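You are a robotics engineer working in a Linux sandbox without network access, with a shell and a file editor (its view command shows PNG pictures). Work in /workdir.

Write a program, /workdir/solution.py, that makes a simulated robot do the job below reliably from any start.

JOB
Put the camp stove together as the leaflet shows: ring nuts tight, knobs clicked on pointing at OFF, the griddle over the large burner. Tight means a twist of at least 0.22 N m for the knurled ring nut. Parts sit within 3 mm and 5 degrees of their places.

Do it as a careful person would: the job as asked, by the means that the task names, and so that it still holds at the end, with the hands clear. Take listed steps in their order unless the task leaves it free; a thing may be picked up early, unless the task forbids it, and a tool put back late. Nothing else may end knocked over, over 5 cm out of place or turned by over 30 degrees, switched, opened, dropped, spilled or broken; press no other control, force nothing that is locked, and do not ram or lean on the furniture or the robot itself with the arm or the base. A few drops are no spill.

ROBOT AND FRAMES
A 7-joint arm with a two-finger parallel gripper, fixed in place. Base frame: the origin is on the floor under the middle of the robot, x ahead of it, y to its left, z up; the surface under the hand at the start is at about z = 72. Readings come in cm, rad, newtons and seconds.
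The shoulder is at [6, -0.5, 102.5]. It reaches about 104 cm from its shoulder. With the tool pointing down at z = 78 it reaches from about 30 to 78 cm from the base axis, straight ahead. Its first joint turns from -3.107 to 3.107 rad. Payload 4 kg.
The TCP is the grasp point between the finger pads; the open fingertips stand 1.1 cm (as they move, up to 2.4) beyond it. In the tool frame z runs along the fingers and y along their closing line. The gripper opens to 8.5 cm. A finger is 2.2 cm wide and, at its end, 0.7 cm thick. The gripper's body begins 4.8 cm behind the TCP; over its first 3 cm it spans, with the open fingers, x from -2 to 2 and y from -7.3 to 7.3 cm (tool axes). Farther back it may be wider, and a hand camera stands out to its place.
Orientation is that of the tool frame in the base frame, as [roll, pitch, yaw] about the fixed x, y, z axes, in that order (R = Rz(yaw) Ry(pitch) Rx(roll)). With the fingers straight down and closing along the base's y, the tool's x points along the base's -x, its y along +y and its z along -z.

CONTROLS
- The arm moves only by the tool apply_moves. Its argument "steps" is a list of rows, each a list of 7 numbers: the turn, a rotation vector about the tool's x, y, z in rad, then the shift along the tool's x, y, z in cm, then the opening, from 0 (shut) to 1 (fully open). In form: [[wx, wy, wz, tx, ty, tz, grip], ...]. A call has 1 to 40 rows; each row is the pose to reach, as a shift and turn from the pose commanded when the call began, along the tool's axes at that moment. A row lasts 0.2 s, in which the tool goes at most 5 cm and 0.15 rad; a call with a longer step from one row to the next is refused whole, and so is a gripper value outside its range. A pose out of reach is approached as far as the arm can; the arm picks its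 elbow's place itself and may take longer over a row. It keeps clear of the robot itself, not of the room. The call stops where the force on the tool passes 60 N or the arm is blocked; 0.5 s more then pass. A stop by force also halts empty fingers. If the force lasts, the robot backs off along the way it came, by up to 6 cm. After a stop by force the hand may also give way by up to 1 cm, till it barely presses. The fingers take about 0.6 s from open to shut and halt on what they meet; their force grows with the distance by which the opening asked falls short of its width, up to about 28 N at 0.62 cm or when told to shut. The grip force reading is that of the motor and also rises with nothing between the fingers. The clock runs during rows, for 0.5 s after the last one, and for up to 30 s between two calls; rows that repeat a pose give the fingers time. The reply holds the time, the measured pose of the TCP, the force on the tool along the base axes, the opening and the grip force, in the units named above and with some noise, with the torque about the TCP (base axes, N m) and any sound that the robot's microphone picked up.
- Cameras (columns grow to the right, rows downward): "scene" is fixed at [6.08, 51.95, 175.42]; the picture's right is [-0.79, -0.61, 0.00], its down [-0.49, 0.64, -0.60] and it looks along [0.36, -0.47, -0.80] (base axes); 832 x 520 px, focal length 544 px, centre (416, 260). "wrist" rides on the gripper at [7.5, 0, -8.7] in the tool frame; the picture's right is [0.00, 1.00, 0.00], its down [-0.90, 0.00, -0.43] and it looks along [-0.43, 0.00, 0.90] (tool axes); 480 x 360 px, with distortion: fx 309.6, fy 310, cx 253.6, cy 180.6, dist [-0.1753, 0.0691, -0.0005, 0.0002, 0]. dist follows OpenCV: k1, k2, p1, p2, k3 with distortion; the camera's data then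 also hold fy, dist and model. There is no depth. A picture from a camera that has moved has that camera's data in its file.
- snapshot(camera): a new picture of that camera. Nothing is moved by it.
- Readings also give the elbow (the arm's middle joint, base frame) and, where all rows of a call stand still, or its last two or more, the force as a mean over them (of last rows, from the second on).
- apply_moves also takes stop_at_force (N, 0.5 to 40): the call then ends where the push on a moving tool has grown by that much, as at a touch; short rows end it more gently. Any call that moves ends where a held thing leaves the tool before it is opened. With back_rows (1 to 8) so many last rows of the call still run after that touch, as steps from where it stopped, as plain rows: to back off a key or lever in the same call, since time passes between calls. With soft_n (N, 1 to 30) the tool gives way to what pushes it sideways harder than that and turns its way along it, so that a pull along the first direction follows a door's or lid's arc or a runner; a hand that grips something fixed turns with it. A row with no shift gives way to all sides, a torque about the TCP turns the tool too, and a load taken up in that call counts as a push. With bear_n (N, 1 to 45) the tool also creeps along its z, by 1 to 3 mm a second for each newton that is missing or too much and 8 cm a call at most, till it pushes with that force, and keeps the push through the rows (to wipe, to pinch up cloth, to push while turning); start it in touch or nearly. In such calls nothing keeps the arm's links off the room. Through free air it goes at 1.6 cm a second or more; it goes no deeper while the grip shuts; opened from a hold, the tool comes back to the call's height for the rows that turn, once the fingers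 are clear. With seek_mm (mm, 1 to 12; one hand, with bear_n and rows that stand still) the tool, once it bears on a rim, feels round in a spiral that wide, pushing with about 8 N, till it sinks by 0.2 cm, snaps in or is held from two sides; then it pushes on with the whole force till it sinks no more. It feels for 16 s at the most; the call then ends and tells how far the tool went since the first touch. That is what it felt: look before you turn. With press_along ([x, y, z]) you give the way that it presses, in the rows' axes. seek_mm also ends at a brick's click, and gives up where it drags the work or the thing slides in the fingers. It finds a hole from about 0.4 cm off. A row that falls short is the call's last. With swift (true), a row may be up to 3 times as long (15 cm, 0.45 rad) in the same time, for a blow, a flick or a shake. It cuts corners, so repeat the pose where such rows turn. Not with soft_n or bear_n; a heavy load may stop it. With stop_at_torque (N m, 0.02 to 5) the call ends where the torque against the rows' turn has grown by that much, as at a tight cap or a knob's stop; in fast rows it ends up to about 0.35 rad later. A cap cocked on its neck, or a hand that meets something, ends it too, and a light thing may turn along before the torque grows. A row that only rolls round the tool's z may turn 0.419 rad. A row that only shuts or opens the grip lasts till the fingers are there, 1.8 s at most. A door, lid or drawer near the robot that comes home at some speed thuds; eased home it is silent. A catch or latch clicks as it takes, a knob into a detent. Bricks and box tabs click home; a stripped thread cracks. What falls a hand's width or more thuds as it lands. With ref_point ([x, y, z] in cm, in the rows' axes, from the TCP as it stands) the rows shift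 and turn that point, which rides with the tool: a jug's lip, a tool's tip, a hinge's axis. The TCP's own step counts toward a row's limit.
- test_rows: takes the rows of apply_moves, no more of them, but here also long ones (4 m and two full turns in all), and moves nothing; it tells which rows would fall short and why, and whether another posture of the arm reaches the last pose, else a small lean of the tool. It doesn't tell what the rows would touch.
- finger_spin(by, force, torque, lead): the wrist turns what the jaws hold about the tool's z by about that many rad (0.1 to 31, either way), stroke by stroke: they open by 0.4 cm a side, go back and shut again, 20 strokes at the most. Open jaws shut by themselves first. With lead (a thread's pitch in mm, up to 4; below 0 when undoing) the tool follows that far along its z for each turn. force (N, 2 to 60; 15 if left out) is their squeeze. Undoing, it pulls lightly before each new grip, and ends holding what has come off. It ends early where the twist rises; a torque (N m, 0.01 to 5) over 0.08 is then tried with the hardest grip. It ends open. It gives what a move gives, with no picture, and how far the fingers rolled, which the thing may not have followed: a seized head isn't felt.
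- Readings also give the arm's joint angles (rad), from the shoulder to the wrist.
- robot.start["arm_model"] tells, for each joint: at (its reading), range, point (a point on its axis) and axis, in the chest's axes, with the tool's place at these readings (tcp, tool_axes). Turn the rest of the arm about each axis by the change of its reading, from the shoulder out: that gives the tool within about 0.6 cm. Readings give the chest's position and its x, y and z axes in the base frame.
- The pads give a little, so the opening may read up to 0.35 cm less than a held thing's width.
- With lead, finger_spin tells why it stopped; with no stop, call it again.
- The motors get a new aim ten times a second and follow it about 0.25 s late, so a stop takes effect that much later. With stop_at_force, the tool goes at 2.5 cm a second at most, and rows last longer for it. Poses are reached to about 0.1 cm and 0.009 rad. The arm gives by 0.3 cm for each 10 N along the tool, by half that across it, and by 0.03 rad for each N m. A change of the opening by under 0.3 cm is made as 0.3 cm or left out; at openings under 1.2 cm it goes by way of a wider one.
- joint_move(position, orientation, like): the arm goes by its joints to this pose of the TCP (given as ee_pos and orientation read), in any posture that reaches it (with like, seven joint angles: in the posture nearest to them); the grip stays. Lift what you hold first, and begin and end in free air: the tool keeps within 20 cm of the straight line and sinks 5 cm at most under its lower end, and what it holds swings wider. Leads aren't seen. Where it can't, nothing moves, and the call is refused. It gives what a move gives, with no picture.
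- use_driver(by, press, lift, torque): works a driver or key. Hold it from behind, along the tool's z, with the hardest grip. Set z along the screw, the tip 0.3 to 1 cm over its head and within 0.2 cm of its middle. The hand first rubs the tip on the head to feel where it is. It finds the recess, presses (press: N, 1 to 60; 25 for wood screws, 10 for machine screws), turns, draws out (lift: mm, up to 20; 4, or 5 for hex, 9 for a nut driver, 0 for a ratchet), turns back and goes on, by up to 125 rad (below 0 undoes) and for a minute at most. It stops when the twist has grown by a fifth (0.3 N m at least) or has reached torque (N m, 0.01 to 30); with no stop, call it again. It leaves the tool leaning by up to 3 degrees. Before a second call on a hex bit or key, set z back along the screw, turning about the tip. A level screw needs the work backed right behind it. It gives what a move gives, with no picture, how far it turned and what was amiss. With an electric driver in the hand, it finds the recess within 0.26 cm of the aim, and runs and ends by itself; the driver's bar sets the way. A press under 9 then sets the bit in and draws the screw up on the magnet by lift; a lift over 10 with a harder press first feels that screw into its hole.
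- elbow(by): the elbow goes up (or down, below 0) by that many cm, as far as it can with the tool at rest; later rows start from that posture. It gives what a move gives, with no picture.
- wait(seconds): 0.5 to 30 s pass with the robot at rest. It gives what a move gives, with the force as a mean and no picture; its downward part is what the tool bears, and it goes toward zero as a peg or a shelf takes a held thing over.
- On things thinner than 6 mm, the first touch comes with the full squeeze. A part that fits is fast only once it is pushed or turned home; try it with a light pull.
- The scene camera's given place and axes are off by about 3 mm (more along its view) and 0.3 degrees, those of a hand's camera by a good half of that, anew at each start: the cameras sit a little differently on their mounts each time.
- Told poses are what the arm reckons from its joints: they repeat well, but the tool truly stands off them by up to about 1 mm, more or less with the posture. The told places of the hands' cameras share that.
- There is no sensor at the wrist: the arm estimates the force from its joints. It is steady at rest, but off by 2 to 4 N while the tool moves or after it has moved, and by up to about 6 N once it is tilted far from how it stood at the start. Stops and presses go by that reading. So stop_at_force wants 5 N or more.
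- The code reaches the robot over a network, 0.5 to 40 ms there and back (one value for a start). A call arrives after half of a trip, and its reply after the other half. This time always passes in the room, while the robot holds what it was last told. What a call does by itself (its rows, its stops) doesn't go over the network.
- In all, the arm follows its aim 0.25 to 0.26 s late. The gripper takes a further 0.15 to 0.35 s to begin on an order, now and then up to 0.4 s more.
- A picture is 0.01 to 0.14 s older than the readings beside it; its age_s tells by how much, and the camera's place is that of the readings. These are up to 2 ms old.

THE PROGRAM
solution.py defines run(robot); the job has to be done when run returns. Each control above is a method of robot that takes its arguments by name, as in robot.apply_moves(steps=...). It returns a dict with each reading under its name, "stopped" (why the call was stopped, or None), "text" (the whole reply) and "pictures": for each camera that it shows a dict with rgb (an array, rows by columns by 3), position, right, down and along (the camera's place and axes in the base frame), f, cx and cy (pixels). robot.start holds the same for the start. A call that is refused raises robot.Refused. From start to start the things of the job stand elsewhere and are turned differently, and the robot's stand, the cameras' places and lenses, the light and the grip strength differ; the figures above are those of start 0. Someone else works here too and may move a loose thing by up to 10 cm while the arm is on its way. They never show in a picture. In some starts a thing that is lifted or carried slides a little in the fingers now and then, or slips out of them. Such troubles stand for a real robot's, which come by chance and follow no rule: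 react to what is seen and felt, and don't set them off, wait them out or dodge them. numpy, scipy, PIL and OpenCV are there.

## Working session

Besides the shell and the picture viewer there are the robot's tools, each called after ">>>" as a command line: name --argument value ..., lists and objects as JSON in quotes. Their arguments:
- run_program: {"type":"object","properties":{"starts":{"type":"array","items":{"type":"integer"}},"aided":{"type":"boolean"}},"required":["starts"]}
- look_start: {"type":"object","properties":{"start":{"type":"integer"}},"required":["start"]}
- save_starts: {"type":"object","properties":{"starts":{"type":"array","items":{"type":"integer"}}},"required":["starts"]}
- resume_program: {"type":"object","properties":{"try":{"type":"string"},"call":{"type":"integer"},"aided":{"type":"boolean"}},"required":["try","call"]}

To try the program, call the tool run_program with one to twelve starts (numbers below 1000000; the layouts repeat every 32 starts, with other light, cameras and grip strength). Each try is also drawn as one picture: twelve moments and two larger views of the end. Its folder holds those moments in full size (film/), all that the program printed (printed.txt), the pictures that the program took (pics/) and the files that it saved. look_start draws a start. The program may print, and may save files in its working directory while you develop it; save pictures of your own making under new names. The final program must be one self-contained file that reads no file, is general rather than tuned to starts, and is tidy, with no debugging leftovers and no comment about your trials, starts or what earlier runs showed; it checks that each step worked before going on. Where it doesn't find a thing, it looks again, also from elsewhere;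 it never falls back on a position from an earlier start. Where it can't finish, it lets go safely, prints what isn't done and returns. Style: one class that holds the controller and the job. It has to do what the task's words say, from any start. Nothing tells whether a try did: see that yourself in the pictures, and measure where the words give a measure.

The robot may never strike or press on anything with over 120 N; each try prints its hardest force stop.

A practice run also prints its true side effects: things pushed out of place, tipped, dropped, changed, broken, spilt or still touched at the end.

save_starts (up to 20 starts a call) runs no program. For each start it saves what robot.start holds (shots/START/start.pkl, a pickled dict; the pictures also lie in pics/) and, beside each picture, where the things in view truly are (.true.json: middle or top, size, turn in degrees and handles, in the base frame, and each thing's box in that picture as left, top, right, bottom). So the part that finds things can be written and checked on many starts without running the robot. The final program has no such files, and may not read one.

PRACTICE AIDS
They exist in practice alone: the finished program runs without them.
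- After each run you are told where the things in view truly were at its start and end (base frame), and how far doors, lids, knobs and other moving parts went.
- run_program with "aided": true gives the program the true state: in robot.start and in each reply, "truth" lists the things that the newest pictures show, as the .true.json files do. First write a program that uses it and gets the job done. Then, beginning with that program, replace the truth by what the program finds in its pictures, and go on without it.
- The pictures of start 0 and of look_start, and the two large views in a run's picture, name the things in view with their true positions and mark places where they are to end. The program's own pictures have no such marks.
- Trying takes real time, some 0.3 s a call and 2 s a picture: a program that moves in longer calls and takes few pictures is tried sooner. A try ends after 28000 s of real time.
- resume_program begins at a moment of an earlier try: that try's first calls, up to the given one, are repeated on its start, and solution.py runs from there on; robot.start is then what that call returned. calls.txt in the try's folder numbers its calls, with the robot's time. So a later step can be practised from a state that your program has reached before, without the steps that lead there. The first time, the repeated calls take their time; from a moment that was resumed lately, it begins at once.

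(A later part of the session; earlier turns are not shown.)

```bash
cd /workdir && cat src/10_geometry.py src/40_space.py
```

```text
"""Assembles the camp stove in the order of its leaflet.

Lengths are in cm and angles in rad. Poses are 4 x 4 matrices; a part's origin is the middle of its
underside. The stove's origin is the middle of its deck, x toward the small burner, y to the back.
"""
import contextlib
import itertools
import math
from types import SimpleNamespace

import cv2
import numpy as np
from scipy import ndimage
from scipy.spatial.transform import Rotation

PI = math.pi
UP = np.array([0.0, 0.0, 1.0])
TABLE_Z = 72.0


# ------------------------------------------------------------------ poses

def shift(x=0.0, y=0.0, z=0.0):
    pose = np.eye(4)
    pose[:3, 3] = x, y, z
    return pose


def turn(x=0.0, y=0.0, z=0.0):
    pose = np.eye(4)
    pose[:3, :3] = cv2.Rodrigues(np.array([x, y, z], float))[0]
    return pose


def nudge(step):
    return shift(*step[:3]) @ turn(*step[3:])


def nudges(steps):
    poses = np.tile(np.eye(4), (len(steps), 1, 1))
    poses[:, :3, :3], poses[:, :3, 3] = Rotation.from_rotvec(steps[:, 3:]).as_matrix(), steps[:, :3]
    return poses


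def standing(x, y, z, yaw=0.0):
    return shift(x, y, z) @ turn(z=yaw)


def inverse(pose):
    return np.linalg.inv(pose)


def carry(pose, points):
    return points @ pose[:3, :3].T + pose[:3, 3]


def wrap(angle, period=2 * PI):
    return (angle + period / 2) % period - period / 2


def yaw_of(pose):
    return math.atan2(pose[1, 0] - pose[0, 1], pose[0, 0] + pose[1, 1])


def tilt_of(pose):
    return np.arccos(np.clip(pose[..., 2, 2], -1, 1))


def rotvec_of(pose):
    return Rotation.from_matrix(pose[:3, :3]).as_rotvec()


def apart(a, b):
    """Distance of two poses as seen from above."""
    return float(np.hypot(*(a[:2, 3] - b[:2, 3])))


def alike(a, b, distance, angle):
    change = inverse(a) @ b
    return np.linalg.norm(change[:3, 3]) < distance and np.linalg.norm(rotvec_of(change)) < angle


def corners(x0, x1, y0, y1, z0, z1):
    return np.array([(x, y, z) for x in (x0, x1) for y in (y0, y1) for z in (z0, z1)], float)


# ------------------------------------------------------------------ reach and paths

SHOULDER = np.array([6.0, 0.0, 102.5])
UPPER_ARM, FOREARM, WRIST_TO_TCP = 42.08, 31.43, 30.95
LONGEST_SPAN, MOST_BEND, MOST_ROLL = 72.3, 1.95, 2.45


def tool_pose(yaw, pitch=0.0, lean=0.0):
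    """Fingers down, the camera's side toward yaw; pitch swings the tips to that side, lean across it."""
    return turn(z=yaw) @ turn(y=-pitch) @ turn(x=PI + lean)


def camera_pose(distance, slant, bearing, spin=0.0):
    """The tool pose whose camera looks at the origin, slanted toward a bearing and spun about its gaze."""
    eye = turn(z=bearing) @ turn(y=slant) @ turn(z=spin) @ shift(z=distance)
    return eye @ tool_pose(0.0, CAMERA_SLANT) @ shift(*-CAMERA_IN_HAND)


def azimuth_of(points):
    return np.arctan2(points[..., 1] - SHOULDER[1], points[..., 0] - SHOULDER[0])


def around_arm(radius, azimuth, z):
    return np.array([SHOULDER[0] + radius * math.cos(azimuth), SHOULDER[1] + radius * math.sin(azimuth), z])


def wrist_of(poses):
    """The wrist's place relative to the shoulder."""
    return poses[..., :3, 3] - WRIST_TO_TCP * poses[..., :3, 2] - SHOULDER


def roll_of(poses):
    """The tool's yaw relative to the direction in which the arm reaches out."""
    yaw = np.arctan2(poses[..., 1, 0] + poses[..., 0, 1], poses[..., 0, 0] - poses[..., 1, 1])
    return wrap(yaw - azimuth_of(poses[..., :3, 3]))


def reach_margin(poses):
    """Roughly how many cm the tool poses lie inside the arm's reach."""
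    wrist = wrist_of(poses)
    span, outward = np.linalg.norm(wrist, axis=-1), np.hypot(wrist[..., 0], wrist[..., 1])
    fold = np.clip((FOREARM ** 2 + span ** 2 - UPPER_ARM ** 2) / (2 * FOREARM * span), -1, 1)
    rise = np.arctan2(wrist[..., 2], outward) - np.arccos(fold)
    axis = poses[..., :3, 2]
    ahead = (wrist[..., :2] * axis[..., :2]).sum(-1) / outward
    aside = np.abs(wrist[..., 0] * axis[..., 1] - wrist[..., 1] * axis[..., 0]) / outward
    along = np.cos(rise) * ahead + np.sin(rise) * axis[..., 2]
    inward = np.sin(rise) * ahead - np.cos(rise) * axis[..., 2]
    return np.min([LONGEST_SPAN - span, span - 25.0, outward - 14.0,
                   20 * (MOST_BEND - np.arccos(np.clip(along, -1, 1))),
                   20 * (inward + 0.05 - np.minimum(1.5 * aside, 0.3)),
                   10 * (MOST_ROLL - np.abs(roll_of(poses)))], axis=0)


def within_reach(poses):
    """The poses, drawn in toward the arm where they lie too far out."""
    poses, wrist = np.array(poses), wrist_of(poses)
    outward = np.hypot(wrist[..., 0], wrist[..., 1])
    excess = np.maximum(outward - np.sqrt(np.maximum(LONGEST_SPAN ** 2 - wrist[..., 2] ** 2, 0)), 0)
    poses[..., :2, 3] -= wrist[..., :2] * (excess / outward)[..., None]
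    return poses


def to_polar(pose):
    """Radius, azimuth, height and roll of a tool pose, and its lean about two axes."""
    place, roll = pose[:3, 3], roll_of(pose)
    lean = rotvec_of(turn(z=-roll - azimuth_of(place)) @ pose @ turn(x=PI))
    return np.array([np.hypot(*(place - SHOULDER)[:2]), azimuth_of(place), place[2], roll, *lean[:2]])


def swing(start, end):
    """The path between two polar poses, as a function of shares from 0 to 1."""
    def path(shares):
        return within_reach(np.array([
            standing(*around_arm(radius, azimuth, z), azimuth + roll) @ turn(lean_x, lean_y) @ turn(x=PI)
            for radius, azimuth, z, roll, lean_x, lean_y in start + np.outer(shares, end - start)]))
    return path


def straight(start, end):
    """The straight path between two poses, as a function of shares from 0 to 1."""
    move = inverse(start) @ end
    step = np.r_[move[:3, 3], rotvec_of(move)]
    return lambda shares: np.array([start @ nudge(share * step) for share in shares])


def paced(path, stride):
    """Poses along a path, one for each row of a move, with a gentle start and stop."""
    shares = np.linspace(0, 1, 41)
    poses = path(shares)
    moves = inverse(poses[:-1]) @ poses[1:]
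    rows = np.maximum(np.linalg.norm(moves[:, :3, 3], axis=1) / stride,
                      Rotation.from_matrix(moves[:, :3, :3]).magnitude() / 0.135)
    rows = np.r_[0, np.cumsum(rows + 1e-9)]
    speeds = np.zeros(0)
    while speeds.sum() < rows[-1]:
        count = np.arange(len(speeds) + 1) + 1
        speeds = np.minimum(np.minimum(count, count[::-1]) / 3, 1)
    return path(np.interp(np.cumsum(speeds) / speeds.sum() * rows[-1], rows, shares))


# ------------------------------------------------------------------ clearance
# Obstacles are boxes and tubes; the hand and what it holds are sets of spheres.

def box(pose, half_x, half_y, bottom, top):
    return SimpleNamespace(pose=pose @ shift(z=(bottom + top) / 2), half=(half_x, half_y, (top - bottom) / 2))


def tube(pose, outer, top, inner=None):
    """An upright tube; without an inner radius it is solid."""
    middle = 0.0 if inner is None else (inner + outer) / 2
    return SimpleNamespace(pose=pose @ shift(z=top / 2), middle=middle, half=(outer - middle, top / 2))


def solids_of(kind, pose):
    if kind.family == 'shield':
        return [box(pose, kind.radius, 0.4, 0.0, kind.height)]
    if kind is BOWL:
        return [tube(pose, kind.radius, kind.height, 3.7), tube(pose, 3.8, 0.3)]
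    if kind is SUPPORT:
        prongs = [box(pose @ turn(z=k * PI / 2) @ shift(4.15), 1.05, 0.25, 0.0, kind.height) for k in range(4)]
        return [tube(pose, kind.radius, 1.55, 4.45), *prongs]
    if kind is GRIDDLE:
        ears = [box(pose @ shift(x), 0.3, 1.6, 0.0, kind.height) for x in (-5.2, 5.2)]
        return [tube(pose, kind.radius, 1.1), *ears]
    return [tube(pose, kind.radius, kind.height)]


def deck_solids(stove):
    """The shield channels and the spindles."""
    return [box(stove @ shift(y=8.7), 13.1, 0.7, 0.0, 1.8),
            *(box(stove @ shift(x, 1.9), 0.7, 6.1, 0.0, 1.8) for x in (-14.0, 14.0)),
            *(tube(stove @ shift(*at), 0.7, 1.4) for at in SPINDLES)]


def near(solids, pose):
    """The solids that a hand working at the pose could touch."""
    return [solid for solid in solids if apart(solid.pose, pose) < 30 + max(solid.half)]


def overlap(part, other):
    return apart(part.pose, other.pose) < 0.7 * (part.kind.radius + other.kind.radius)


def hand_spheres(width):
    """Rows of x, y, z and radius in the tool frame."""
    tip, gap = fingertip(width), width / 2
    half = []
    for depth in (0.4, 1.1, 1.9, 2.7, 3.5):
        radius = 0.38 + 0.09 * depth
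        half += [(side * (1.1 - radius), gap + radius, tip - depth, radius) for side in (-1, 0, 1)]
    fold = 0.8 - 0.094 * width
    knuckle = np.array([gap + 2.1, tip - 6.0])
    crank = np.array([2.7 + 3.15 * math.cos(fold), -9.2 + 3.15 * math.sin(fold)])
    for x in (-0.6, 0.6):
        half += [(x, gap + 1.3, tip - 4.6, 1.0), (x, *knuckle, 1.35), (x, 1.6, -6.4, 1.5)]
    half += [(0, *crank, 1.6), (0, *(knuckle + crank) / 2, 1.7), (0, 3.6, -6.4, 1.9),
             (0, 2.4, -8.6, 2.2), (0, 0.6, -11.0, 3.4), (5.7, 2.3, -16.3, 3.8),
             *((x, y, -8.8, 0.55) for x, y in ((-4.85, 0.4), (-4.85, 1.15), (-4.0, 1.15), (-3.1, 1.15))),
             *((-4.3, 0.6, z, 1.2) for z in (-9.7, -11.0, -12.3, -13.6))]
    middle = [(8.3, 0, -10.0, 2.8), (0, 0, -14.0, 4.2), *((0, 0, z, 4.9) for z in (-18, -21.5, -25, -28.5, -32))]
    return np.vstack([half, np.array(half) * (1, -1, 1, 1), middle])


def part_spheres(kind, pose):
    """Points all over a part at a pose, as spheres of no size."""
    if kind.family == 'shield':
        points = np.outer(np.linspace(-kind.radius, kind.radius, 17), (1, 0, 0))
    else:
        inner = [circle(kind.radius * share, 0.0)[::4, :3] for share in (0.1, 0.5)]
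        points = np.vstack([np.unique(kind.body[:, :3], axis=0)[::2], *inner])
    return np.c_[carry(pose, points), np.zeros(len(points))]


def clearance(poses, spheres, solids):
    """For each tool pose, the least distance of the spheres from the solids, up to 5 cm."""
    points = spheres[:, :3] @ np.swapaxes(poses[..., :3, :3], -1, -2) + poses[..., None, :3, 3]
    least = np.full(poses.shape[:-2], 5.0)
    for solid in solids:
        local = np.abs(carry(inverse(solid.pose), points))
        if len(solid.half) == 2:
            local = np.stack([np.abs(np.hypot(local[..., 0], local[..., 1]) - solid.middle), local[..., 2]], -1)
        beyond = local - solid.half
        distance = np.linalg.norm(np.maximum(beyond, 0), axis=-1) + np.minimum(beyond.max(-1), 0)
        least = np.minimum(least, (distance - spheres[:, 3]).min(-1))
    return least


def backed(poses, distances):
    """Each tool pose drawn back along its own axis by each of the distances."""
    return within_reach(poses[..., None, :, :] @ np.array([shift(z=-d) for d in distances]))


def lifted(poses, heights):
    """Each tool pose raised by each of the heights."""
    return within_reach(np.array([shift(z=h) for h in heights]) @ poses[..., None, :, :])


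def lowest(poses, spheres):
    """For each tool pose, the height of the spheres' lowest point."""
    return (poses[..., 2, :3] @ spheres[:, :3].T - spheres[:, 3]).min(-1) + poses[..., 2, 3]


def pose_costs(poses, opening, solids, floor):
    """How awkward it is to reach, and to leave, each tool pose; infinite where it can't be done."""
    margin, hand = reach_margin(poses), hand_spheres(opening)
    costs = np.full(len(poses), np.inf)
    usable = (margin >= 0) & (lowest(poses, hand) > floor)
    if usable.any():
        ways = np.concatenate([backed(poses[usable], (0, 1.5, 3.5, 6, 9)), lifted(poses[usable], (3, 7, 11))], 1)
        room = clearance(ways, hand, solids).min(1)
        costs[usable] = np.where(room > 0.25, 3 * np.maximum(1.6 - room, 0) ** 2, np.inf)
    return costs + 0.05 * np.maximum(3 - margin, 0) ** 2 + 0.05 * roll_of(poses) ** 2
```

```bash
cd /workdir && cat src/30_vision.py src/35_fixtures.py
```

```text
# ------------------------------------------------------------------ vision

def make_view(picture, mount):
    """A picture with its camera; mount corrects the told place of the camera."""
    told = shift(*picture['position'])
    u, _, vt = np.linalg.svd(np.array([picture['right'], picture['down'], picture['along']], float).T)
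    told[:3, :3] = u @ vt
    rgb = cv2.GaussianBlur(np.asarray(picture['rgb'], np.float32), (0, 0), 0.7)
    clear = np.zeros(rgb.shape[:2], np.float32)
    clear[3:-3, 3:-3] = 1
    return SimpleNamespace(
        rgb=rgb, tone=np.sqrt(rgb / rgb.mean()), clear=clear, fields={}, told=told, pose=told @ mount,
        focal=np.array([picture['f'], picture.get('fy', picture['f'])]),
        centre=np.array([picture['cx'], picture['cy']]) - 0.5, lens=picture.get('dist', (0.0,) * 5))


def project(view, points):
    local = (points - view.pose[:3, 3]) @ view.pose[:3, :3]
    depth = np.maximum(local[..., 2], 0.3 * np.hypot(local[..., 0], local[..., 1]) + 1e-6)
    x, y = local[..., 0] / depth, local[..., 1] / depth
    k1, k2, p1, p2, k3 = view.lens
    r2 = x * x + y * y
    gain = 1 + r2 * (k1 + r2 * (k2 + r2 * k3))
    return np.stack([x * gain + 2 * p1 * x * y + p2 * (r2 + 2 * x * x),
                     y * gain + 2 * p2 * x * y + p1 * (r2 + 2 * y * y)], -1) * view.focal + view.centre


def sample(image, pixels, method=cv2.INTER_LINEAR):
    """Image values at the given pixels; zero outside the picture."""
    grid = np.ascontiguousarray(pixels if pixels.ndim == 3 else pixels[None], np.float32)
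    return cv2.remap(image, grid, None, method).reshape(pixels.shape[:-1] + image.shape[2:])


def copy_of(view):
    return SimpleNamespace(**{**vars(view), 'clear': view.clear.copy(), 'fields': {}})


def blank_out(view, points, grow=5):
    """Marks the part of a view that a convex body hides."""
    hull = cv2.convexHull(project(view, points).round().astype(np.int32))
    cv2.fillConvexPoly(view.clear, hull, 0)
    cv2.polylines(view.clear, [hull], True, 0, grow)


def level_grid(middle, half, cell, z):
    steps = np.arange(-half, half, cell)
    x, y = np.meshgrid(middle[0] + steps, middle[1] + steps)
    return np.stack([x, y, np.full_like(x, z)], -1)


def edge_field(tone, faint=0.012):
    """Edge directions as doubled angles, of nearly unit length wherever an edge is distinct."""
    dx, dy = (cv2.Sobel(tone, cv2.CV_32F, *order, scale=0.125) for order in ((1, 0), (0, 1)))
    xx, yy, xy = (dx * dx).mean(2), (dy * dy).mean(2), (dx * dy).mean(2)
    return np.dstack([xx - yy, 2 * xy]) / (xx + yy + faint ** 2)[..., None]


def image_edges(view, points, directions):
    """The pixels of edge points and the normals of the edges in the picture."""
    pixels = project(view, points)
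    along = project(view, points + 0.02 * directions) - pixels
    along /= np.linalg.norm(along, axis=-1, keepdims=True) + 1e-9
    return pixels, np.stack([along[..., 1], -along[..., 0]], -1)


def agreement(views, outline, poses, blur):
    """For each pose, how well the outline agrees with the edges in the views."""
    axes = poses[:, :3, :3].transpose(0, 2, 1)
    points, directions, facing = (outline[:, k:k + 3] @ axes for k in (0, 3, 6))
    points += poses[:, None, :3, 3]
    score = np.zeros(len(poses))
    for view in views:
        if blur not in view.fields:
            view.fields[blur] = cv2.GaussianBlur(edge_field(view.tone) * view.clear[..., None], (0, 0), blur)
        pixels, normal = image_edges(view, points, directions)
        field = sample(view.fields[blur], pixels)
        nx, ny = normal[..., 0], normal[..., 1]
        seen = ((view.pose[:3, 3] - points) * facing).sum(-1) > 0
        along = field[..., 0] * (nx * nx - ny * ny) + field[..., 1] * 2 * nx * ny
        score += (along * seen).sum(1) / (seen.sum(1) + 1e-9)
    return score


def ranked(views, outline, poses, blur=1.0):
    """The poses, sorted by how well the outline agrees with the edges in the views."""
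    poses = np.asarray(poses)
    return poses[np.argsort(-agreement(views, outline, poses, blur))]


def distinct(poses, distance, count):
    """The first few of the poses that lie apart from each other."""
    chosen = []
    for pose in poses[:300]:
        if len(chosen) < count and all(apart(pose, other) > distance for other in chosen):
            chosen.append(pose)
    return chosen


def poses_around(pose, *spans):
    """A grid of poses; each span is (axis from 0 to 5, half width, step) in the pose's own axes."""
    steps = [np.linspace(-half, half, 2 * round(half / step) + 1) for _, half, step in spans]
    grid = np.zeros((math.prod(map(len, steps)), 6))
    grid[:, [span[0] for span in spans]] = np.stack(np.meshgrid(*steps), -1).reshape(len(grid), -1)
    return pose @ nudges(grid)


def match_edges(view, outline, reach):
    """For the visible points of a placed outline: how far off the picture's edge is, in pixels."""
    points = outline[:, :3]
    pixels, normal = image_edges(view, points, outline[:, 3:6])
    facing = ((view.pose[:3, 3] - points) * outline[:, 6:]).sum(1) > 0
    seen = facing & (sample(view.clear, pixels) > 0.99)
    if not seen.any():
        return None
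    points, pixels, normal = points[seen], pixels[seen], normal[seen]
    offsets = np.arange(-reach - 0.75, reach + 0.76, 0.25)
    across = pixels[:, None] + offsets[:, None] * normal[:, None]
    along = (normal[:, ::-1] * (1, -1))[:, None]
    strips = [sample(view.tone, across + k * along, cv2.INTER_CUBIC) for k in (-1, 0, 1)]
    profile = sum(strips) / 3
    slope = np.sqrt(((profile[:, 4:] - profile[:, :-4]) ** 2).mean(2))
    askew = ((strips[2] - strips[0])[:, 3:-3] ** 2).mean(2)
    left, middle, right, offsets = slope[:, :-2], slope[:, 1:-1], slope[:, 2:], offsets[3:-3]
    peaks = np.where((middle >= left) & (middle > right), middle * np.exp(-(offsets / reach) ** 2), 0)
    pick = np.arange(len(points)), peaks.argmax(1)
    left, middle, right = left[pick], middle[pick], right[pick]
    gap = offsets[pick[1]] + 0.125 * np.clip((left - right) / np.minimum(left - 2 * middle + right, -1e-9), -1, 1)
    pull = np.stack([((project(view, points + 0.01 * axis) - pixels) * normal).sum(1) / 0.01
                     for axis in np.eye(3)], 1)
    return SimpleNamespace(points=points, gap=gap, pull=pull, facing=facing.sum(),
                           trust=(peaks[pick] > 0) * middle ** 2 / (middle ** 2 + askew[pick] + 0.012 ** 2))


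def leverage(match, frame):
    """How the matched points move across their edges when they are nudged along a frame's axes."""
    axes = frame[:3, :3]
    return np.c_[match.pull @ axes, np.cross(match.points - frame[:3, 3], match.pull) @ axes]


def fit(views, outline, pose, spread, reach=3.0, mount_spread=(0,) * 6):
    """Fits an outline to the edges in the views.

    spread gives the doubt about the pose along and about its own axes; mount_spread frees the
    camera's mount in the same way. Returns the pose, the share of the visible outline that lies
    on edges (match), the share of the outline that is visible (seen) and the mount's correction.
    """
    spread = np.array([*spread, *mount_spread], float)
    total, mount = np.zeros(12), np.eye(4)
    views = [SimpleNamespace(**vars(view)) for view in views]
    for width in (reach, reach, (reach + 1.5) / 2, 1.5, 1.5, 1.5, 1.5):
        edges = placed(pose, outline)
        found = [(view, match) for view in views for match in [match_edges(view, edges, width)] if match]
        if not found:
            return SimpleNamespace(pose=pose, match=0.0, seen=0.0, mount=mount)
        rows = np.vstack([np.c_[leverage(match, pose), -leverage(match, view.pose)] for view, match in found])
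        rows *= spread
        gap, trust = (np.concatenate([getattr(match, key) for _, match in found]) for key in ('gap', 'trust'))
        step = np.zeros(12)
        for _ in range(3):
            weight = trust / (1 + ((gap - rows @ step) / (0.35 * width)) ** 2)
            step = np.linalg.solve((rows.T * weight) @ rows + np.eye(12), (rows.T * weight) @ gap - total)
        total += step
        pose, remount = pose @ nudge(step[:6] * spread[:6]), nudge(step[6:] * spread[6:])
        mount = mount @ remount
        for view in views:
            view.pose = view.pose @ remount
    return SimpleNamespace(pose=pose, match=float(np.mean(trust / (1 + (gap / 0.9) ** 4))), mount=mount,
                           seen=len(gap) / sum(match.facing for _, match in found))


def colours_at(view, points):
    pixels = project(view, points)
    return sample(view.rgb, pixels)[sample(view.clear, pixels) > 0.99] + 1


def has_colour(rgb, table, colour):
    """Whether colours, judged against the table's, are of the one named; silver may glare white."""
    red, green, blue = np.moveaxis(rgb / table, -1, 0)
    ruddy, grey = green < 0.65 * red, (blue > red) & (green >= 0.65 * red) & (green < 1.5 * red)
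    return {'red': ruddy, 'brass': ~ruddy & (blue < 0.75 * red), 'dark': grey & (green < 0.8),
            'silver': grey & (green > 0.66) | (rgb.min(-1) > max(235, 1.1 * table.min()))}[colour]


def looks_like(view, kind, pose, table_colour):
    """Whether a part at the pose has its kind's colour, and plain table round it."""
    face = colours_at(view, carry(pose, kind.face))
    rim = placed(pose, circle(kind.radius + 1.5, 0.0, FAR))
    behind = ((view.pose[:3, 3] - rim[:, :3]) * rim[:, 6:]).sum(1) > 0
    around = colours_at(view, rim[:, :3] + behind[:, None] * UP * kind.patch[1])
    if min(len(face), len(around)) < 6:
        return False
    pale = around[around.sum(1) >= np.median(around.sum(1))]
    table = np.median(pale, axis=0)
    plain = np.mean(np.abs(np.log(pale / table)).max(1) < 0.12) >= 0.6
    warmth = np.log(table / table_colour) @ (1, 0, -1)
    return bool(plain and warmth > -0.15 and has_colour(np.median(face, axis=0), table, kind.colour))


def colour_peaks(view, kind, middle, half, cell):
    """Places on the table where a patch of the kind's size and colour stands out."""
    inner, height = kind.patch
    grid = level_grid(middle, half, cell, TABLE_Z + height)
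    pixels = project(view, grid)
    clear = (sample(view.clear, pixels) > 0.99).astype(np.float32)
    channel = np.log(sample(view.rgb, pixels) + 8) @ np.float32(CONTRASTS[kind.colour]) * clear
    size = math.ceil((kind.radius + 1.5) / cell)
    radius = np.hypot(*np.mgrid[-size:size + 1, -size:size + 1]) * cell
    face = (radius >= inner) & (radius <= kind.radius)
    around = ~face & (np.abs(radius - kind.radius) > 0.4) & (radius < kind.radius + 1.5)
    cover, means = 1.0, []
    for zone in (face, around):
        zone = np.float32(zone / zone.sum())
        share = cv2.filter2D(clear, -1, zone)
        means.append(cv2.filter2D(channel, -1, zone) / (share + 1e-6))
        cover = np.minimum(cover, share)
    score = (means[0] - means[1]) * (cover > 0.45)
    peaks = (score == ndimage.maximum_filter(score, size)) & (score > 0.05)
    return grid[peaks][np.argsort(-score[peaks])[:14], :2]


def refine_part(views, kind, pose, slack=0.9):
    """Fits a part that stands upright near the pose, and finds its yaw if it has one."""
    poses = ranked(views, kind.rounds, poses_around(pose, (0, slack, 0.15), (1, slack, 0.15)))
    found = max((fit(views, kind.rounds, start, (1, 1, 0, 0, 0, 0), 2.0)
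                 for start in (pose, *distinct(poses, 0.28, 3))), key=lambda found: found.match)
    if kind.symmetry and found.match > 0.4:
        pose = ranked(views, kind.marks, poses_around(found.pose, (5, PI / kind.symmetry, 0.03)))[0]
        found.pose = fit(views, kind.outline, pose, (1, 1, 0, 0, 0, 0.3), 2.0).pose
    return found


def spot_parts(view, table_colour):
    """The round parts that a view may show on the table; a place may get several kinds.

    Those that are not upright have the kind's colour but not its outline.
    """
    eye, gaze = view.pose[:3, 3], view.pose[:3, 2]
    distance = (eye[2] - TABLE_Z) / max(-gaze[2], 0.5)
    parts = []
    for kind in ROUND_KINDS:
        for x, y in colour_peaks(view, kind, eye + gaze * distance, min(distance, 60.0), 0.3):
            if looks_like(view, kind, shift(x, y, TABLE_Z), table_colour):
                found = refine_part([view], kind, shift(x, y, TABLE_Z))
                upright = found.match > 0.45 and found.seen > 0.7 and looks_like(view, kind, found.pose, table_colour)
                weight = found.match ** 2 * found.seen * 50 / np.linalg.norm(found.pose[:3, 3] - eye)
                parts.append(SimpleNamespace(kind=kind, pose=found.pose, match=found.match, upright=upright,
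                                             weight=weight))
    return parts


GREENNESS = np.float32([-2, 1, 1])


def make_mosaic(views, z=TABLE_Z + 3, cell=0.5):
    """The logarithm of the colours round the robot as seen from above, the steepest view counting most."""
    grid = level_grid((36.0, 0.0), 100.0, cell, z)
    total, weights = 0.0, 0.0
    for view in views:
        pixels, rays = project(view, grid), view.pose[:3, 3] - grid
        weight = (sample(view.clear, pixels) > 0.99) * (rays[..., 2] / np.linalg.norm(rays, axis=2)) ** 8
        total, weights = total + np.log(sample(view.rgb, pixels) + 8) * weight[..., None], weights + weight
    colour = np.float32(total / (weights[..., None] + 1e-12))
    green, known = colour @ GREENNESS, weights > 0
    return SimpleNamespace(grid=grid, cell=cell, colour=colour, known=known, green=green - np.median(green[known]))


def greener(mosaic, colour):
    """How much greener than a colour each place of a mosaic is."""
    return (mosaic.colour - np.log(colour + 8)) @ GREENNESS


def box_distance(points, pose, half):
    """Signed distance of points from a box about a pose; with two half sizes, as seen from above."""
    beyond = np.abs(carry(inverse(pose), points)[..., :len(half)]) - half
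    return np.linalg.norm(np.maximum(beyond, 0), axis=-1) + np.minimum(beyond.max(-1), 0)


def find_patch(mosaic, channel, half):
    """The pose on the table, good to half a turn, of the rectangle that stands out most in a channel."""
    offsets = level_grid((0, 0), math.ceil(np.hypot(*half) + 4), mosaic.cell, 0.0)
    best = -np.inf, None
    for yaw in np.arange(0, PI, PI / 24):
        distance = box_distance(offsets, turn(z=yaw), half)
        patch, around = distance < 0, (distance > 0.5) & (distance < 4)
        kernel = np.float32(patch / patch.sum() - 0.6 * around / around.sum())
        score = cv2.filter2D(np.float32(channel * mosaic.known), -1, kernel, borderType=cv2.BORDER_CONSTANT)
        if score.max() > best[0]:
            best = score.max(), standing(*mosaic.grid.reshape(-1, 3)[score.argmax(), :2], TABLE_Z, yaw)
    return best[1]


def find_table(mosaic, stove):
    """The table's convex outline, from the colour that surrounds the stove, and that colour."""
    distance = box_distance(mosaic.grid, stove, (15, 10))
    around = mosaic.known & (distance > 3) & (distance < 14)
    light = mosaic.colour.mean(2)
    around &= light > np.median(light[around])
    offset = mosaic.colour - np.median(mosaic.colour[around], axis=0)
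    alike = mosaic.known & (np.ptp(offset, axis=2) < 0.08) & (np.abs(offset[..., 1]) < 0.35)
    labels, _ = ndimage.label(ndimage.binary_opening(alike, iterations=3))
    touching = np.bincount(labels[around], minlength=labels.max() + 1) > 40
    touching[0] = False
    hull = cv2.convexHull(np.float32(mosaic.grid[touching[labels], :2]))
    return hull, np.exp(np.median(mosaic.colour[around], axis=0)) - 8


def inside(hull, points):
    """How far points lie inside a convex outline."""
    corner = hull[:, 0].astype(float)
    side = np.roll(corner, -1, axis=0) - corner
    inward = side[:, ::-1] * (-1, 1) / np.linalg.norm(side, axis=1, keepdims=True)
    return (points[..., :2] @ inward.T - (corner * inward).sum(1)).min(-1)


def lock_on(views, outline, guesses, slack, slack_yaw):
    """Fits a big standing thing that lies within the slack of one of the guessed poses."""
    coarse = (0, slack[0], 0.7), (1, slack[1], 0.5), (5, slack_yaw, 0.035)
    fine = (0, 0.6, 0.3), (1, 0.4, 0.2), (5, 0.03, 0.015)
    results = []
    for guess in guesses:
        poses = ranked(views, outline[::max(1, len(outline) // 110)], poses_around(guess, *coarse), 2.0)
        for pose in distinct(poses, 1.2, 4):
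            pose = ranked(views, outline, poses_around(pose, *fine))[0]
            results.append(fit(views, outline, pose, (1, 1, 0, 0, 0, 0.1)))
    return max(results, key=lambda found: found.match * math.sqrt(found.seen))


def both_ways(pose, before=None):
    """A pose and its half turn; if the thing's pose before is known, only the one that points that way."""
    return [way for way in (pose, pose @ turn(z=PI)) if before is None or way[:3, 0] @ before[:3, 0] > 0]


def facing_views(views, pose, count=3):
    """The views that have the pose nearest to their middle."""
    def off_centre(view):
        ray = pose[:3, 3] - view.pose[:3, 3]
        return -(ray @ view.pose[:3, 2]) / np.linalg.norm(ray)
    return sorted(views, key=off_centre)[:count]
```

```bash
cd /workdir && ls runs | tail -20 && cat tools/s.py && python3 tools/s.py 033_start156 60 | cut -c1-220
```

```text
028_start17
028_start18
028_start20
029_start147
029_start148
029_start149
029_start150
029_start151
029_start152
029_start153
029_start154
029_start155
029_start156
033_start148
033_start156
033_start2004
033_start2020
033_start2035
033_start2041
033_start2047
# s.py RUNPREFIX : summary of mishaps and of the key numbers
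import sys,glob,re
for d in sorted(glob.glob(f'/workdir/runs/{sys.argv[1]}*')):
    L=open(d+'/log.txt').read().split('\n'); print('==',d.split('/')[-1],L[-2][:60]); step=''; k=0
    for l in L:
        if 'STEP' in l: step=l.split('STEP')[1].strip()
        if any(w in l for w in ('MISHAP','SLIP','thud','crack','CRASH','REFUSED','stray')) and 'was stopped: stopped in row' not in l or ('STOP a' in l and 'left the tool' not in l):
            k+=1
            if k<int(sys.argv[2] if sys.argv[2:] else 8): print('  ',step,l[:190])
== 033_start156 [ 873 1984.9] END fitted 13 cpu 267
   2 ring nut [  92  192.7] SLIP ring nut tool [23.89, -37.44, 82.34] since grip 3.3 moved [0.03 0.03 7.73]
   2 ring nut [  97  202.2] OUT OF REACH find/find_stray/look_at [18.88, -39.68, 92.35] [-0.939, 0.405, 0.445, 1.808, -0.211, 0.974, -1.248]
   2 ring nut [ 100  210.4] OUT OF REACH find/find_stray/look_at [19.4, -33.97, 92.29] [-1.95, 0.375, -0.545, 1.997, -0.276, 0.853, 2.66]
   2 ring nut [ 103  212.7]   stray hunt ring nut m0.79 t0 [ 24.72 -37.72  72.42] TRUE d[-11.02  10.42   0.08] tilt 0 yaw -123.0/7
   2 ring nut [ 105  226.3] OUT OF REACH find/find_stray/look_at [26.4, -35.2, 81.33] [-0.438, 0.6, 0.384, 2.124, 0.565, 0.431, -1.92]
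   2 ring nut [ 110  241.9] OUT OF REACH find/find_stray/look_at [21.65, -37.37, 81.32] [-1.557, 0.613, -0.108, 2.011, -0.592, 0.639, 3.019]
   2 ring nut [ 113  245.7]   stray hunt ring nut m0.78 t0 [ 24.7  -37.72  72.62] TRUE d[-11.    10.42  -0.12] tilt 0 yaw -123.0/1
   2 ring nut [ 122  261.0] SLIP ring nut tool [24.69, -37.78, 76.64] since grip 1.7 moved [-0.05 -0.05  1.97]
   2 ring nut [ 125  267.3] OUT OF REACH find/find_stray/look_at [23.34, -35.11, 92.94] [-0.461, 0.126, 0.735, 2.314, -0.377, 0.307, 0.393]
   2 ring nut [ 128  272.7] OUT OF REACH find/find_stray/look_at [19.64, -40.14, 92.34] [-0.819, 0.442, 0.602, 1.787, -0.29, 1.004, -1.178]
   2 ring nut [ 131  280.6] OUT OF REACH find/find_stray/look_at [20.04, -34.44, 92.29] [-1.944, 0.391, -0.567, 1.977, -0.253, 0.85, 2.627]
   2 ring nut [ 134  282.9]   stray hunt ring nut m0.81 t178 [ 24.74 -37.9   72.41] TRUE d[-11.04  10.6    0.09] tilt 0 yaw -123.0/-124
   2 ring nut [ 136  296.2] OUT OF REACH find/find_stray/look_at [26.41, -35.38, 81.34] [-0.403, 0.611, 0.442, 2.119, 0.478, 0.421, -1.831]
   2 ring nut [ 141  311.5] OUT OF REACH find/find_stray/look_at [21.68, -37.55, 81.28] [-1.58, 0.616, -0.145, 2.002, -0.548, 0.628, 2.969]
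   2 ring nut [ 144  315.3]   stray hunt ring nut m0.80 t0 [ 24.72 -37.89  72.55] TRUE d[-11.02  10.59  -0.05] tilt 0 yaw -123.0/0
   9 small burner top [ 298  874.5] SLIP small burner top tool [15.84, -37.58, 83.68] since grip 4.2 moved [17.29  4.8   8.93]
   9 small burner top [ 305  890.1] OUT OF REACH find/find_stray/look_at [12.1, -33.3, 92.23] [-2.178, 0.321, -0.534, 2.073, -0.316, 0.841, 2.73]
   9 small burner top [ 308  892.4]   stray hunt small burner top m0.80 t179 [ 10.25 -41.73  72.41] TRUE d[0.05 0.03 0.19] tilt 180 yaw 117.0/-54
   9 small burner top [ 310  907.5] OUT OF REACH find/find_stray/look_at [12.69, -39.91, 81.3] [-0.812, 0.597, 0.363, 2.129, 0.588, 0.436, -1.941]
   9 small burner top [ 315  923.2] OUT OF REACH find/find_stray/look_at [7.48, -40.4, 81.32] [-1.955, 0.616, -0.157, 2.012, -0.553, 0.623, 2.99]
   9 small burner top [ 318  927.0]   stray hunt small burner top m0.70 t179 [ 10.24 -41.7   72.63] TRUE d[ 0.06  0.   -0.03] tilt 180 yaw 117.0/117
   9 small burner top [ 325  940.3] MISHAP in pick : the fingers did not close on the small burner top | []
   9 small burner top [ 330  952.6] OUT OF REACH find/find_stray/look_at [4.72, -42.09, 92.32] [-1.197, 0.431, 0.571, 1.796, -0.276, 0.995, -1.19]
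   9 small burner top [ 333  961.5] OUT OF REACH find/find_stray/look_at [7.15, -36.88, 92.3] [-1.89, 0.326, -0.016, 2.004, -0.503, 0.927, 2.894]
   9 small burner top [ 336  963.8]   stray hunt small burner top m0.76 t179 [  3.85 -41.26  72.49] TRUE d[0.05 0.06 0.11] tilt 180 yaw 118.0/114
   9 small burner top [ 338  979.0] OUT OF REACH find/find_stray/look_at [6.53, -39.86, 81.39] [-0.915, 0.597, 0.421, 2.147, 0.538, 0.419, -1.895]
   9 small burner top [ 343  994.3] OUT OF REACH find/find_stray/look_at [1.3, -39.45, 81.36] [-2.213, 0.625, -0.3, 2.025, -0.417, 0.581, 2.864]
   9 small burner top [ 346  998.1]   stray hunt small burner top m0.73 t179 [  3.87 -41.26  72.67] TRUE d[ 0.03  0.06 -0.07] tilt 180 yaw 118.0/-140
   9 small burner top [ 361 1030.2] OUT OF REACH find/find_stray/look_at [16.31, -48.4, 83.49] [-1.574, 1.325, -0.29, 0.55, -0.044, 2.056, -0.433]
   9 small burner top [ 367 1045.8] OUT OF REACH find/find_stray/look_at [13.97, -38.18, 92.29] [-2.075, 0.419, -0.529, 1.929, -0.257, 0.862, 2.616]
   9 small burner top [ 370 1048.1]   stray hunt small burner top m0.61 t0 [ 17.61 -43.92  72.65] TRUE d[-0.01  0.02 -0.05] tilt 0 yaw -49.0/0
   9 small burner top [ 372 1063.0] OUT OF REACH find/find_stray/look_at [19.76, -41.76, 81.61] [-0.738, 0.627, 0.297, 2.012, 0.571, 0.51, -1.887]
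   9 small burner top [ 377 1078.2] OUT OF REACH find/find_stray/look_at [14.72, -43.0, 81.57] [-1.843, 0.67, -0.274, 1.894, -0.393, 0.649, 2.794]
   9 small burner top [ 380 1082.1]   stray hunt small burner top m0.65 t0 [ 17.61 -43.95  72.65] TRUE d[-0.01  0.05 -0.05] tilt 0 yaw -49.0/0
   10 pan support [ 408 1122.3] SLIP pan support tool [80.86, -14.91, 87.59] since grip 3.4 moved [ 0.02 -0.12  7.22]
   10 pan support [ 415 1133.0] OUT OF REACH find/find_stray/look_at [76.89, -14.8, 92.1] [0.049, 1.058, 0.223, 0.635, 0.279, 1.339, -2.155]
   10 pan support [ 418 1138.2]   stray hunt pan support m0.63 t0 [ 81.29 -16.88  72.78] TRUE d[0.01 0.08 0.  ] tilt 0 yaw -121.0/0
   10 pan support [ 426 1161.6]   stray hunt pan support m0.56 t0 [ 81.26 -16.85  72.78] TRUE d[0.04 0.05 0.  ] tilt 0 yaw -121.0/0
   13 knob [ 491 1267.1] SLIP knob tool [63.56, 9.6, 89.13] since grip 4.6 moved [-0.68 -1.82 14.05]
   13 knob [ 491 1267.1] HEARD thud put_on
   13 knob [ 498 1283.4] OUT OF REACH find/find_stray/look_at [59.07, 6.09, 92.24] [-0.326, 0.665, -0.358, 1.454, -0.213, 1.037, 2.477]
   13 knob [ 501 1285.6]   stray hunt knob m0.57 t96 [55.39 -6.51 73.26] 
   13 knob [ 505 1301.0] OUT OF REACH find/find_stray/look_at [55.22, -7.69, 82.56] [-0.038, 0.693, 0.195, 1.634, -0.176, 0.834, -1.424]
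   13 knob [ 510 1314.8] OUT OF REACH find/find_stray/look_at [55.51, -5.36, 82.62] [-0.079, 0.689, 0.049, 1.63, -0.038, 0.826, 1.611]
   13 knob [ 511 1314.8]   stray hunt knob m0.50 t96 [55.41 -6.48 73.49] 
   13 knob [ 511 1314.8] MISHAP in pick/plan : there is no way to take the knob | []
   13 knob [ 513 1322.7] MISHAP in pick/plan : there is no way to take the knob | []
   13 knob [ 536 1370.1] MISHAP in pick/confirm : the knob is not where it was | ['m0.29 s1.00 [ 0.02 -0.06  0.  ] [ 0.  0. -0.]', 'm0.25 s1.00 [-0.01 -0.02  0.  ] [ 0.  0. -0.]']
   13 knob [ 557 1407.4] SLIP None tool [55.66, -6.9, 75.06] since grip 1.8 moved [-0.08  0.01  0.  ]
   13 knob [ 565 1426.8] OUT OF REACH find/find_stray/look_at [50.32, -8.76, 92.3] [-0.744, 0.513, -0.401, 1.742, -0.26, 0.929, 2.567]
   13 knob [ 568 1429.0]   stray hunt knob m0.52 t96 [55.53 -6.88 73.49] 
   13 knob [ 572 1444.3] OUT OF REACH find/find_stray/look_at [55.34, -8.05, 82.8] [-0.045, 0.691, 0.188, 1.627, -0.162, 0.84, -1.433]
   13 knob [ 577 1457.8] OUT OF REACH find/find_stray/look_at [55.62, -5.71, 82.81] [-0.119, 0.689, -0.003, 1.621, 0.003, 0.833, 1.576]
   13 knob [ 578 1457.8]   stray hunt knob m0.51 t96 [55.52 -6.94 73.49] 
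   13 knob [ 578 1457.8] MISHAP in pick/plan : there is no way to take the knob | []
   13 knob [ 580 1465.8] MISHAP in pick/plan : there is no way to take the knob | []
   13 knob [ 605 1505.1] MISHAP in pick : the fingers did not close on the knob | ['m0.28 s1.00 [-0.01 -0.01  0.  ] [0. 0. 0.]', 'm0.22 s1.00 [-0.02 -0.03  0.  ] [0. 0. 0.]']
   13 knob [ 613 1523.9] OUT OF REACH find/find_stray/look_at [50.03, -8.93, 92.25] [-0.73, 0.504, -0.374, 1.749, -0.276, 0.93, 2.585]
   13 knob [ 616 1526.1]   stray hunt knob m0.54 t96 [55.37 -6.64 73.49] 
```

```bash
cd /workdir && cat tools/dbg.py tools/build.py; cat tools/v.py | head -40
```

```text
# ================================================================== PRACTICE WRAPPER (not in the final file)
import pickle as _pk, time as _tm, io as _io, sys as _sys, base64 as _b64, traceback as _tb
np.set_printoptions(precision=2, suppress=True, linewidth=200)
_KINDS = {k.name: k for k in ROUND_KINDS + [SHORT_SHIELD, LONG_SHIELD]}
_G = SimpleNamespace(n=0, t=0.0, meta={}, job=None, truth=[], stack=[], fits=[])
_RESUME = None
_SKIP = False
class _P(_pk.Pickler):
    def persistent_id(self, o):
        return o.name if isinstance(o, SimpleNamespace) and any(o is k for k in _KINDS.values()) else None
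class _U(_pk.Unpickler):
    def persistent_load(self, n): return _KINDS[n]
def _strip(p): return SimpleNamespace(**{k: v for k, v in vars(p).items() if k != 'views'})
def _state(j):
    d = {k: v for k, v in vars(j).items() if k not in ('robot', 'steps', 'survey', 'hints')}
    d['shields'], d['fitted'] = ([_strip(p) for p in d[k]] for k in ('shields', 'fitted'))
    if j.held is not None: d['held'] = SimpleNamespace(**{**vars(j.held), 'part': _strip(j.held.part)})
    b = _io.BytesIO(); _P(b).dump(d); return b.getvalue()
_LOG = open('log.txt', 'w', buffering=1); _SHORT = []
def _log(*a):
    print(f'[{_G.n:4d} {_G.t:6.1f}]', *a, file=_LOG)
    if a[0] in ('MISHAP in', 'CRASH', 'SKIP', 'REFUSED'): _SHORT.append(f'{_G.n} s{len(_G.job.fitted)} ' + ' '.join(map(str, a[:4]))[:110])
def _d(a, b):
    m = inverse(a) @ b
    return f'{m[:3,3]} {np.degrees(rotvec_of(m)).round(1)}'
class _Robot:
    def __init__(s, r): s.r = r; s.start = r.start; s.Refused = r.Refused
    def __getattr__(s, name):
        f = getattr(s.r, name)
        def call(**kw):
            try: r = f(**kw)
            except s.r.Refused as e:
                _log('REFUSED', name, str(e)[:200]); raise
            _G.n += 1; _G.t = r.get('time', _G.t)
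            if name == 'snapshot':
                j = _G.job; _G.truth = r.get('truth') or []
                _G.meta[_G.n] = dict(tool=j.tool, width=j.width, mount=j.mount, where='/'.join(_G.stack), truth=_G.truth, state=_state(j) if j.leaflet is not None else None)
            else:
                st = r.get('stopped'); _G.last = r
                _G.meta.setdefault('calls', []).append((_G.n, name, '/'.join(_G.stack), r.get('ee_pos'), r.get('orientation'), r.get('joint angles'), r.get('ft_force'), st))
                if st and 'left the tool' in st: _log('SLIP', _G.job.held and _G.job.held.kind.name, 'tool', r['ee_pos'], 'since grip %.1f' % (_G.t - _G.grip[0]), 'moved', np.array(r['ee_pos']) - _G.grip[1])
                if _G.job.held is None: _G.grip = _G.t, np.array(r['ee_pos'])
                if st and 'as much as was asked' not in st: _log('STOP', name, st[:260], 'w', r.get('width'), 'F', r.get('ft_force'))
                if r.get('heard'): _log('HEARD', r['heard'], '/'.join(_G.stack))
                if any('out of reach' in k for k in r): _log('OUT OF REACH', '/'.join(_G.stack), r['ee_pos'], r['joint angles'])
                if name in ('elbow', 'joint_move'): _log('  ' + name, _G.meta['calls'][-2:][0][5], r['joint angles'], np.array(r['ee_pos']) - _G.meta['calls'][-2:][0][3])
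                if name == 'finger_spin': _log('spin', r.get('fingers rolled'), r['ee_pos'], r['torque'], 'w', r['width'], 'q', r['joint angles'])
            return r
        return call
def _true(kind, pose):
    key = {'ring nut': 'nut', 'griddle': 'griddle'}.get(kind.name, kind.name)
    c = [t for t in _G.truth if key in t['name']]
    if not c: return ''
    t = min(c, key=lambda t: np.hypot(*(np.array(t['centre'][:2]) - pose[:2, 3])))
    return f"TRUE d{np.array(t['centre'])-carry(pose, UP*kind.height/2)} tilt {t['tilt']} yaw {t['yaw']}/{math.degrees(yaw_of(pose)):.0f}"
_fit = fit
def fit(views, outline, pose, *a, **k):
    f = _fit(views, outline, pose, *a, **k); f.start = pose; _G.fits.append(f); return f
def _fs(f): return f'm{f.match:.2f} s{f.seen:.2f} {_d(f.start, f.pose)}'
def _wrap(name, after=None):
    f = getattr(StoveAssembler, name, None)
    if f is None: return
    def g(self, *a, **k):
        _G.stack.append(name); n0 = len(_G.fits); t0 = _tm.process_time()
        before = SimpleNamespace(held=None if self.held is None else self.held.pose, arg=getattr(a[0], 'pose', None) if a else None)
        try: r = f(self, *a, **k)
        except RuntimeError as e:
            if not getattr(e, 'told', 0): _log('MISHAP in', '/'.join(_G.stack), ':', e, '|', [_fs(x) for x in _G.fits[n0:][-2:]]); _log('   last', _G.last.get('stopped'), 'F', _G.last.get('ft_force'), 'T', _G.last.get('torque'), 'w', self.width, 'miss', _d(_G.goal, self.tool), 'q', self.joints); e.told = 1
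            raise
        finally: _G.stack.pop()
        if after: after(self, a, r, _G.fits[n0:], before, _tm.process_time() - t0)
        return r
    setattr(StoveAssembler, name, g)
def _pol(p): v = to_polar(p); return f'r{v[0]:.0f} az{math.degrees(v[1]):.0f} roll{v[3]:.2f} lean{np.degrees(v[4:]).round()}'
def _survey(j, a, r, F, b, dt):
    _log('survey cpu %.0f' % dt, 'stove', j.stove[:3, 3], round(math.degrees(yaw_of(j.stove)), 1), 'mount', _d(np.eye(4), j.mount), 'rack', j.rack[:2, 3], round(math.degrees(yaw_of(j.rack))), 'leaflet', j.leaflet[:2, 3], round(math.degrees(yaw_of(j.leaflet))))
    L = j.loose_parts(); _log('   ', len(L), [(p.kind.name, *p.pose[:2, 3].round(1).tolist()) for p in L])
_wrap('survey', _survey)
for _n in ('find_stove', 'find_rack', 'find_leaflet'): _wrap(_n, lambda j, a, r, F, b, dt, n=_n: _log(n, np.array([f.match * f.seen ** .5 for f in F[:8]])))
_agree = agreement
def agreement(views, outline, poses, blur):
    r = _agree(views, outline, poses, blur)
    if len(poses) == 169 and _G.stack[-1:] == ['find_rack']: _log('  gap %.2f' % (r.max() / len(views)))
    return r
_wrap('calibrate', lambda j, a, r, F, b, dt: _log('calibrate', [round(f.match, 2) for f in F[-3:]]))
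_wrap('plan', lambda j, a, r, F, b, dt: _log('  plan', _pol(a[0].pose @ r.pose), 'room %.2f' % clearance(a[0].pose @ r.pose, hand_spheres(r.opening), j.solids([a[0]])), 'cpu %.1f' % dt))
_wrap('confirm', lambda j, a, r, F, b, dt: F and _log('  confirm', f'm{max(f.match for f in F[-5:]):.2f} s{F[-1].seen:.2f}', _d(b.arg, a[0].pose), _true(a[0].kind, a[0].pose)))
_wrap('measure_shield', lambda j, a, r, F, b, dt: _log('  shield', _pol(j.tool), _fs(F[-1]), _d(a[1], a[0].pose), _true(a[0].kind, a[0].pose)))
_wrap('pick', lambda j, a, r, F, b, dt: _log('  picked w', j.width, [round(f.match, 2) for f in F[-2:]], 'vs plan', _d(j.held.grasp.held, j.held.pose), 'free', _d(j.held.pose, getattr(j.held, 'seen', j.held).pose)))
_wrap('check_hold', lambda j, a, r, F, b, dt: _log('  hold', 'SLID' if not alike(j.held.pose, b.held, 1e-3, 1) else '', ' | '.join(f'm{f.match:.2f}'  for f in F), _d(b.held, j.held.pose) if j.held.pose is not b.held else '', 'w', j.width, _true(j.held.kind, j.tool @ j.held.pose)))
_wrap('follow_stove', lambda j, a, r, F, b, dt: _log('  follow', _pol(j.tool), ' | '.join(_fs(f) for f in F[-2:])))
_wrap('press_down', lambda j, a, r, F, b, dt: _log('  press', a[1], 'gap %.2f' % r[0], 'xy', (j.tool - a[0])[:2, 3], 'stopped' if r[1]['stopped'] else 'no stop', r[1]['ft_force']))
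_wrap('sits_at', lambda j, a, r, F, b, dt: _log('  seat', r, ' | '.join(_fs(f) for f in F[-3:]), _true(a[0].kind, a[1])))
_hunt = hunt
def hunt(views, kind, *a):
    f = _hunt(views, kind, *a)
    _log('  stray hunt', kind.name, f and 'm%.2f t%.0f %s' % (f.match, math.degrees(tilt_of(f.pose)), (f.pose @ kind.middle)[:3, 3]), f and _true(kind, f.pose)); return f
_wrap('plan_rest', lambda j, a, r, F, b, dt: _log('  rest', _pol(r), 'part tilt %.0f' % math.degrees(tilt_of(r @ j.held.pose)), 'cpu %.1f' % dt))
for _n in ('put_on', 'tighten', 'recover', 'find', 'look_at', 'sweep', 'set_down', 'find_stray', 'find_shield', 'unwind', 'lower', 'snap_on'): _wrap(_n)
_send = StoveAssembler.send
def _sd(self, poses, **k): _G.goal = poses[-1]; return _send(self, poses, **k)
StoveAssembler.send = _sd
_fit_part = StoveAssembler.fit_part
def _fp(self, step):
    _log('STEP', len(self.fitted), step.kind.name)
    _G.meta[f'step{len(self.fitted)}'] = (_G.n, _state(self)); _pk.dump(_G.meta, open('meta.pkl', 'wb'))
    try: return _fit_part(self, step)
    except RuntimeError as e:
        if not _SKIP: raise
        _log('SKIP', step.kind.name, e); self.fitted.append(SimpleNamespace(kind=step.kind, pose=self.stove @ step.seat))
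StoveAssembler.fit_part = _fp
def run(robot):
    j = _G.job = StoveAssembler(_Robot(robot))
    if _RESUME:
        _G.n = _RESUME[0]; vars(j).update(_U(_io.BytesIO(_b64.b64decode(_RESUME[1]))).load())
        j.survey = lambda: None
        global leaflet_steps
        rest = leaflet_steps()[len(j.fitted):][:_RESUME[2]]; leaflet_steps = lambda: rest
    try: j.run()
    except Exception: _log('CRASH', _tb.format_exc()[-90:]); _tb.print_exc(file=_LOG)
    _log('END fitted', len(j.fitted), 'cpu %.0f' % _tm.process_time())
    print(*_SHORT[:5], f'fitted {len(j.fitted)}, {len(_SHORT)} notes', sep='\n')
    _pk.dump(_G.meta, open('meta.pkl', 'wb'))
"""build.py [final | dbg | resume RUN STEP]"""
import sys, glob, pickle, base64
src=''.join(open(f).read() for f in sorted(glob.glob('/workdir/src/[0-8]*.py')))
mode=sys.argv[1] if len(sys.argv)>1 else 'dbg'
if mode!='final':
    dbg=open('/workdir/tools/dbg.py').read()
    if mode=='resume':
        n,state=pickle.load(open(f'/workdir/runs/{sys.argv[2]}/meta.pkl','rb'))['step'+sys.argv[3]]
        dbg=dbg.replace('_RESUME = None',f'_RESUME = ({n}, {base64.b64encode(state)!r}, {int(sys.argv[4]) if sys.argv[4:] else 99})'); print('resume at call',n)
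    import os
    src+=dbg+(open(os.environ['X']).read() if os.environ.get('X') else '')
compile(src,'solution.py','exec')
open('/workdir/solution.py','w').write(src)
# v.py cols scale run:n ...   shows pictures with the model drawn in
exec(open('/workdir/tools/h.py').read())
ims=[]
for a in sys.argv[3:]:
    run,ns=a.split(':')
    for n in ns.split(','):
        n=max(k for k in metas(run) if k<=int(n)); v=load(run,int(n)); j=v.job; items=[]
        if os.environ.get('O','1')=='1':
            items=[placed(p.pose,p.kind.outline) for p in j.loose_parts()+j.shields]
            if j.held is not None: items.append(placed(v.tool@j.held.pose,j.held.kind.outline))
        ims.append(label(show(v,items,float(sys.argv[2])),f"{run[4:]} {n} {v.m['where']}"))
mont(ims,'/workdir/tmp/a.png',int(sys.argv[1]),1)
```

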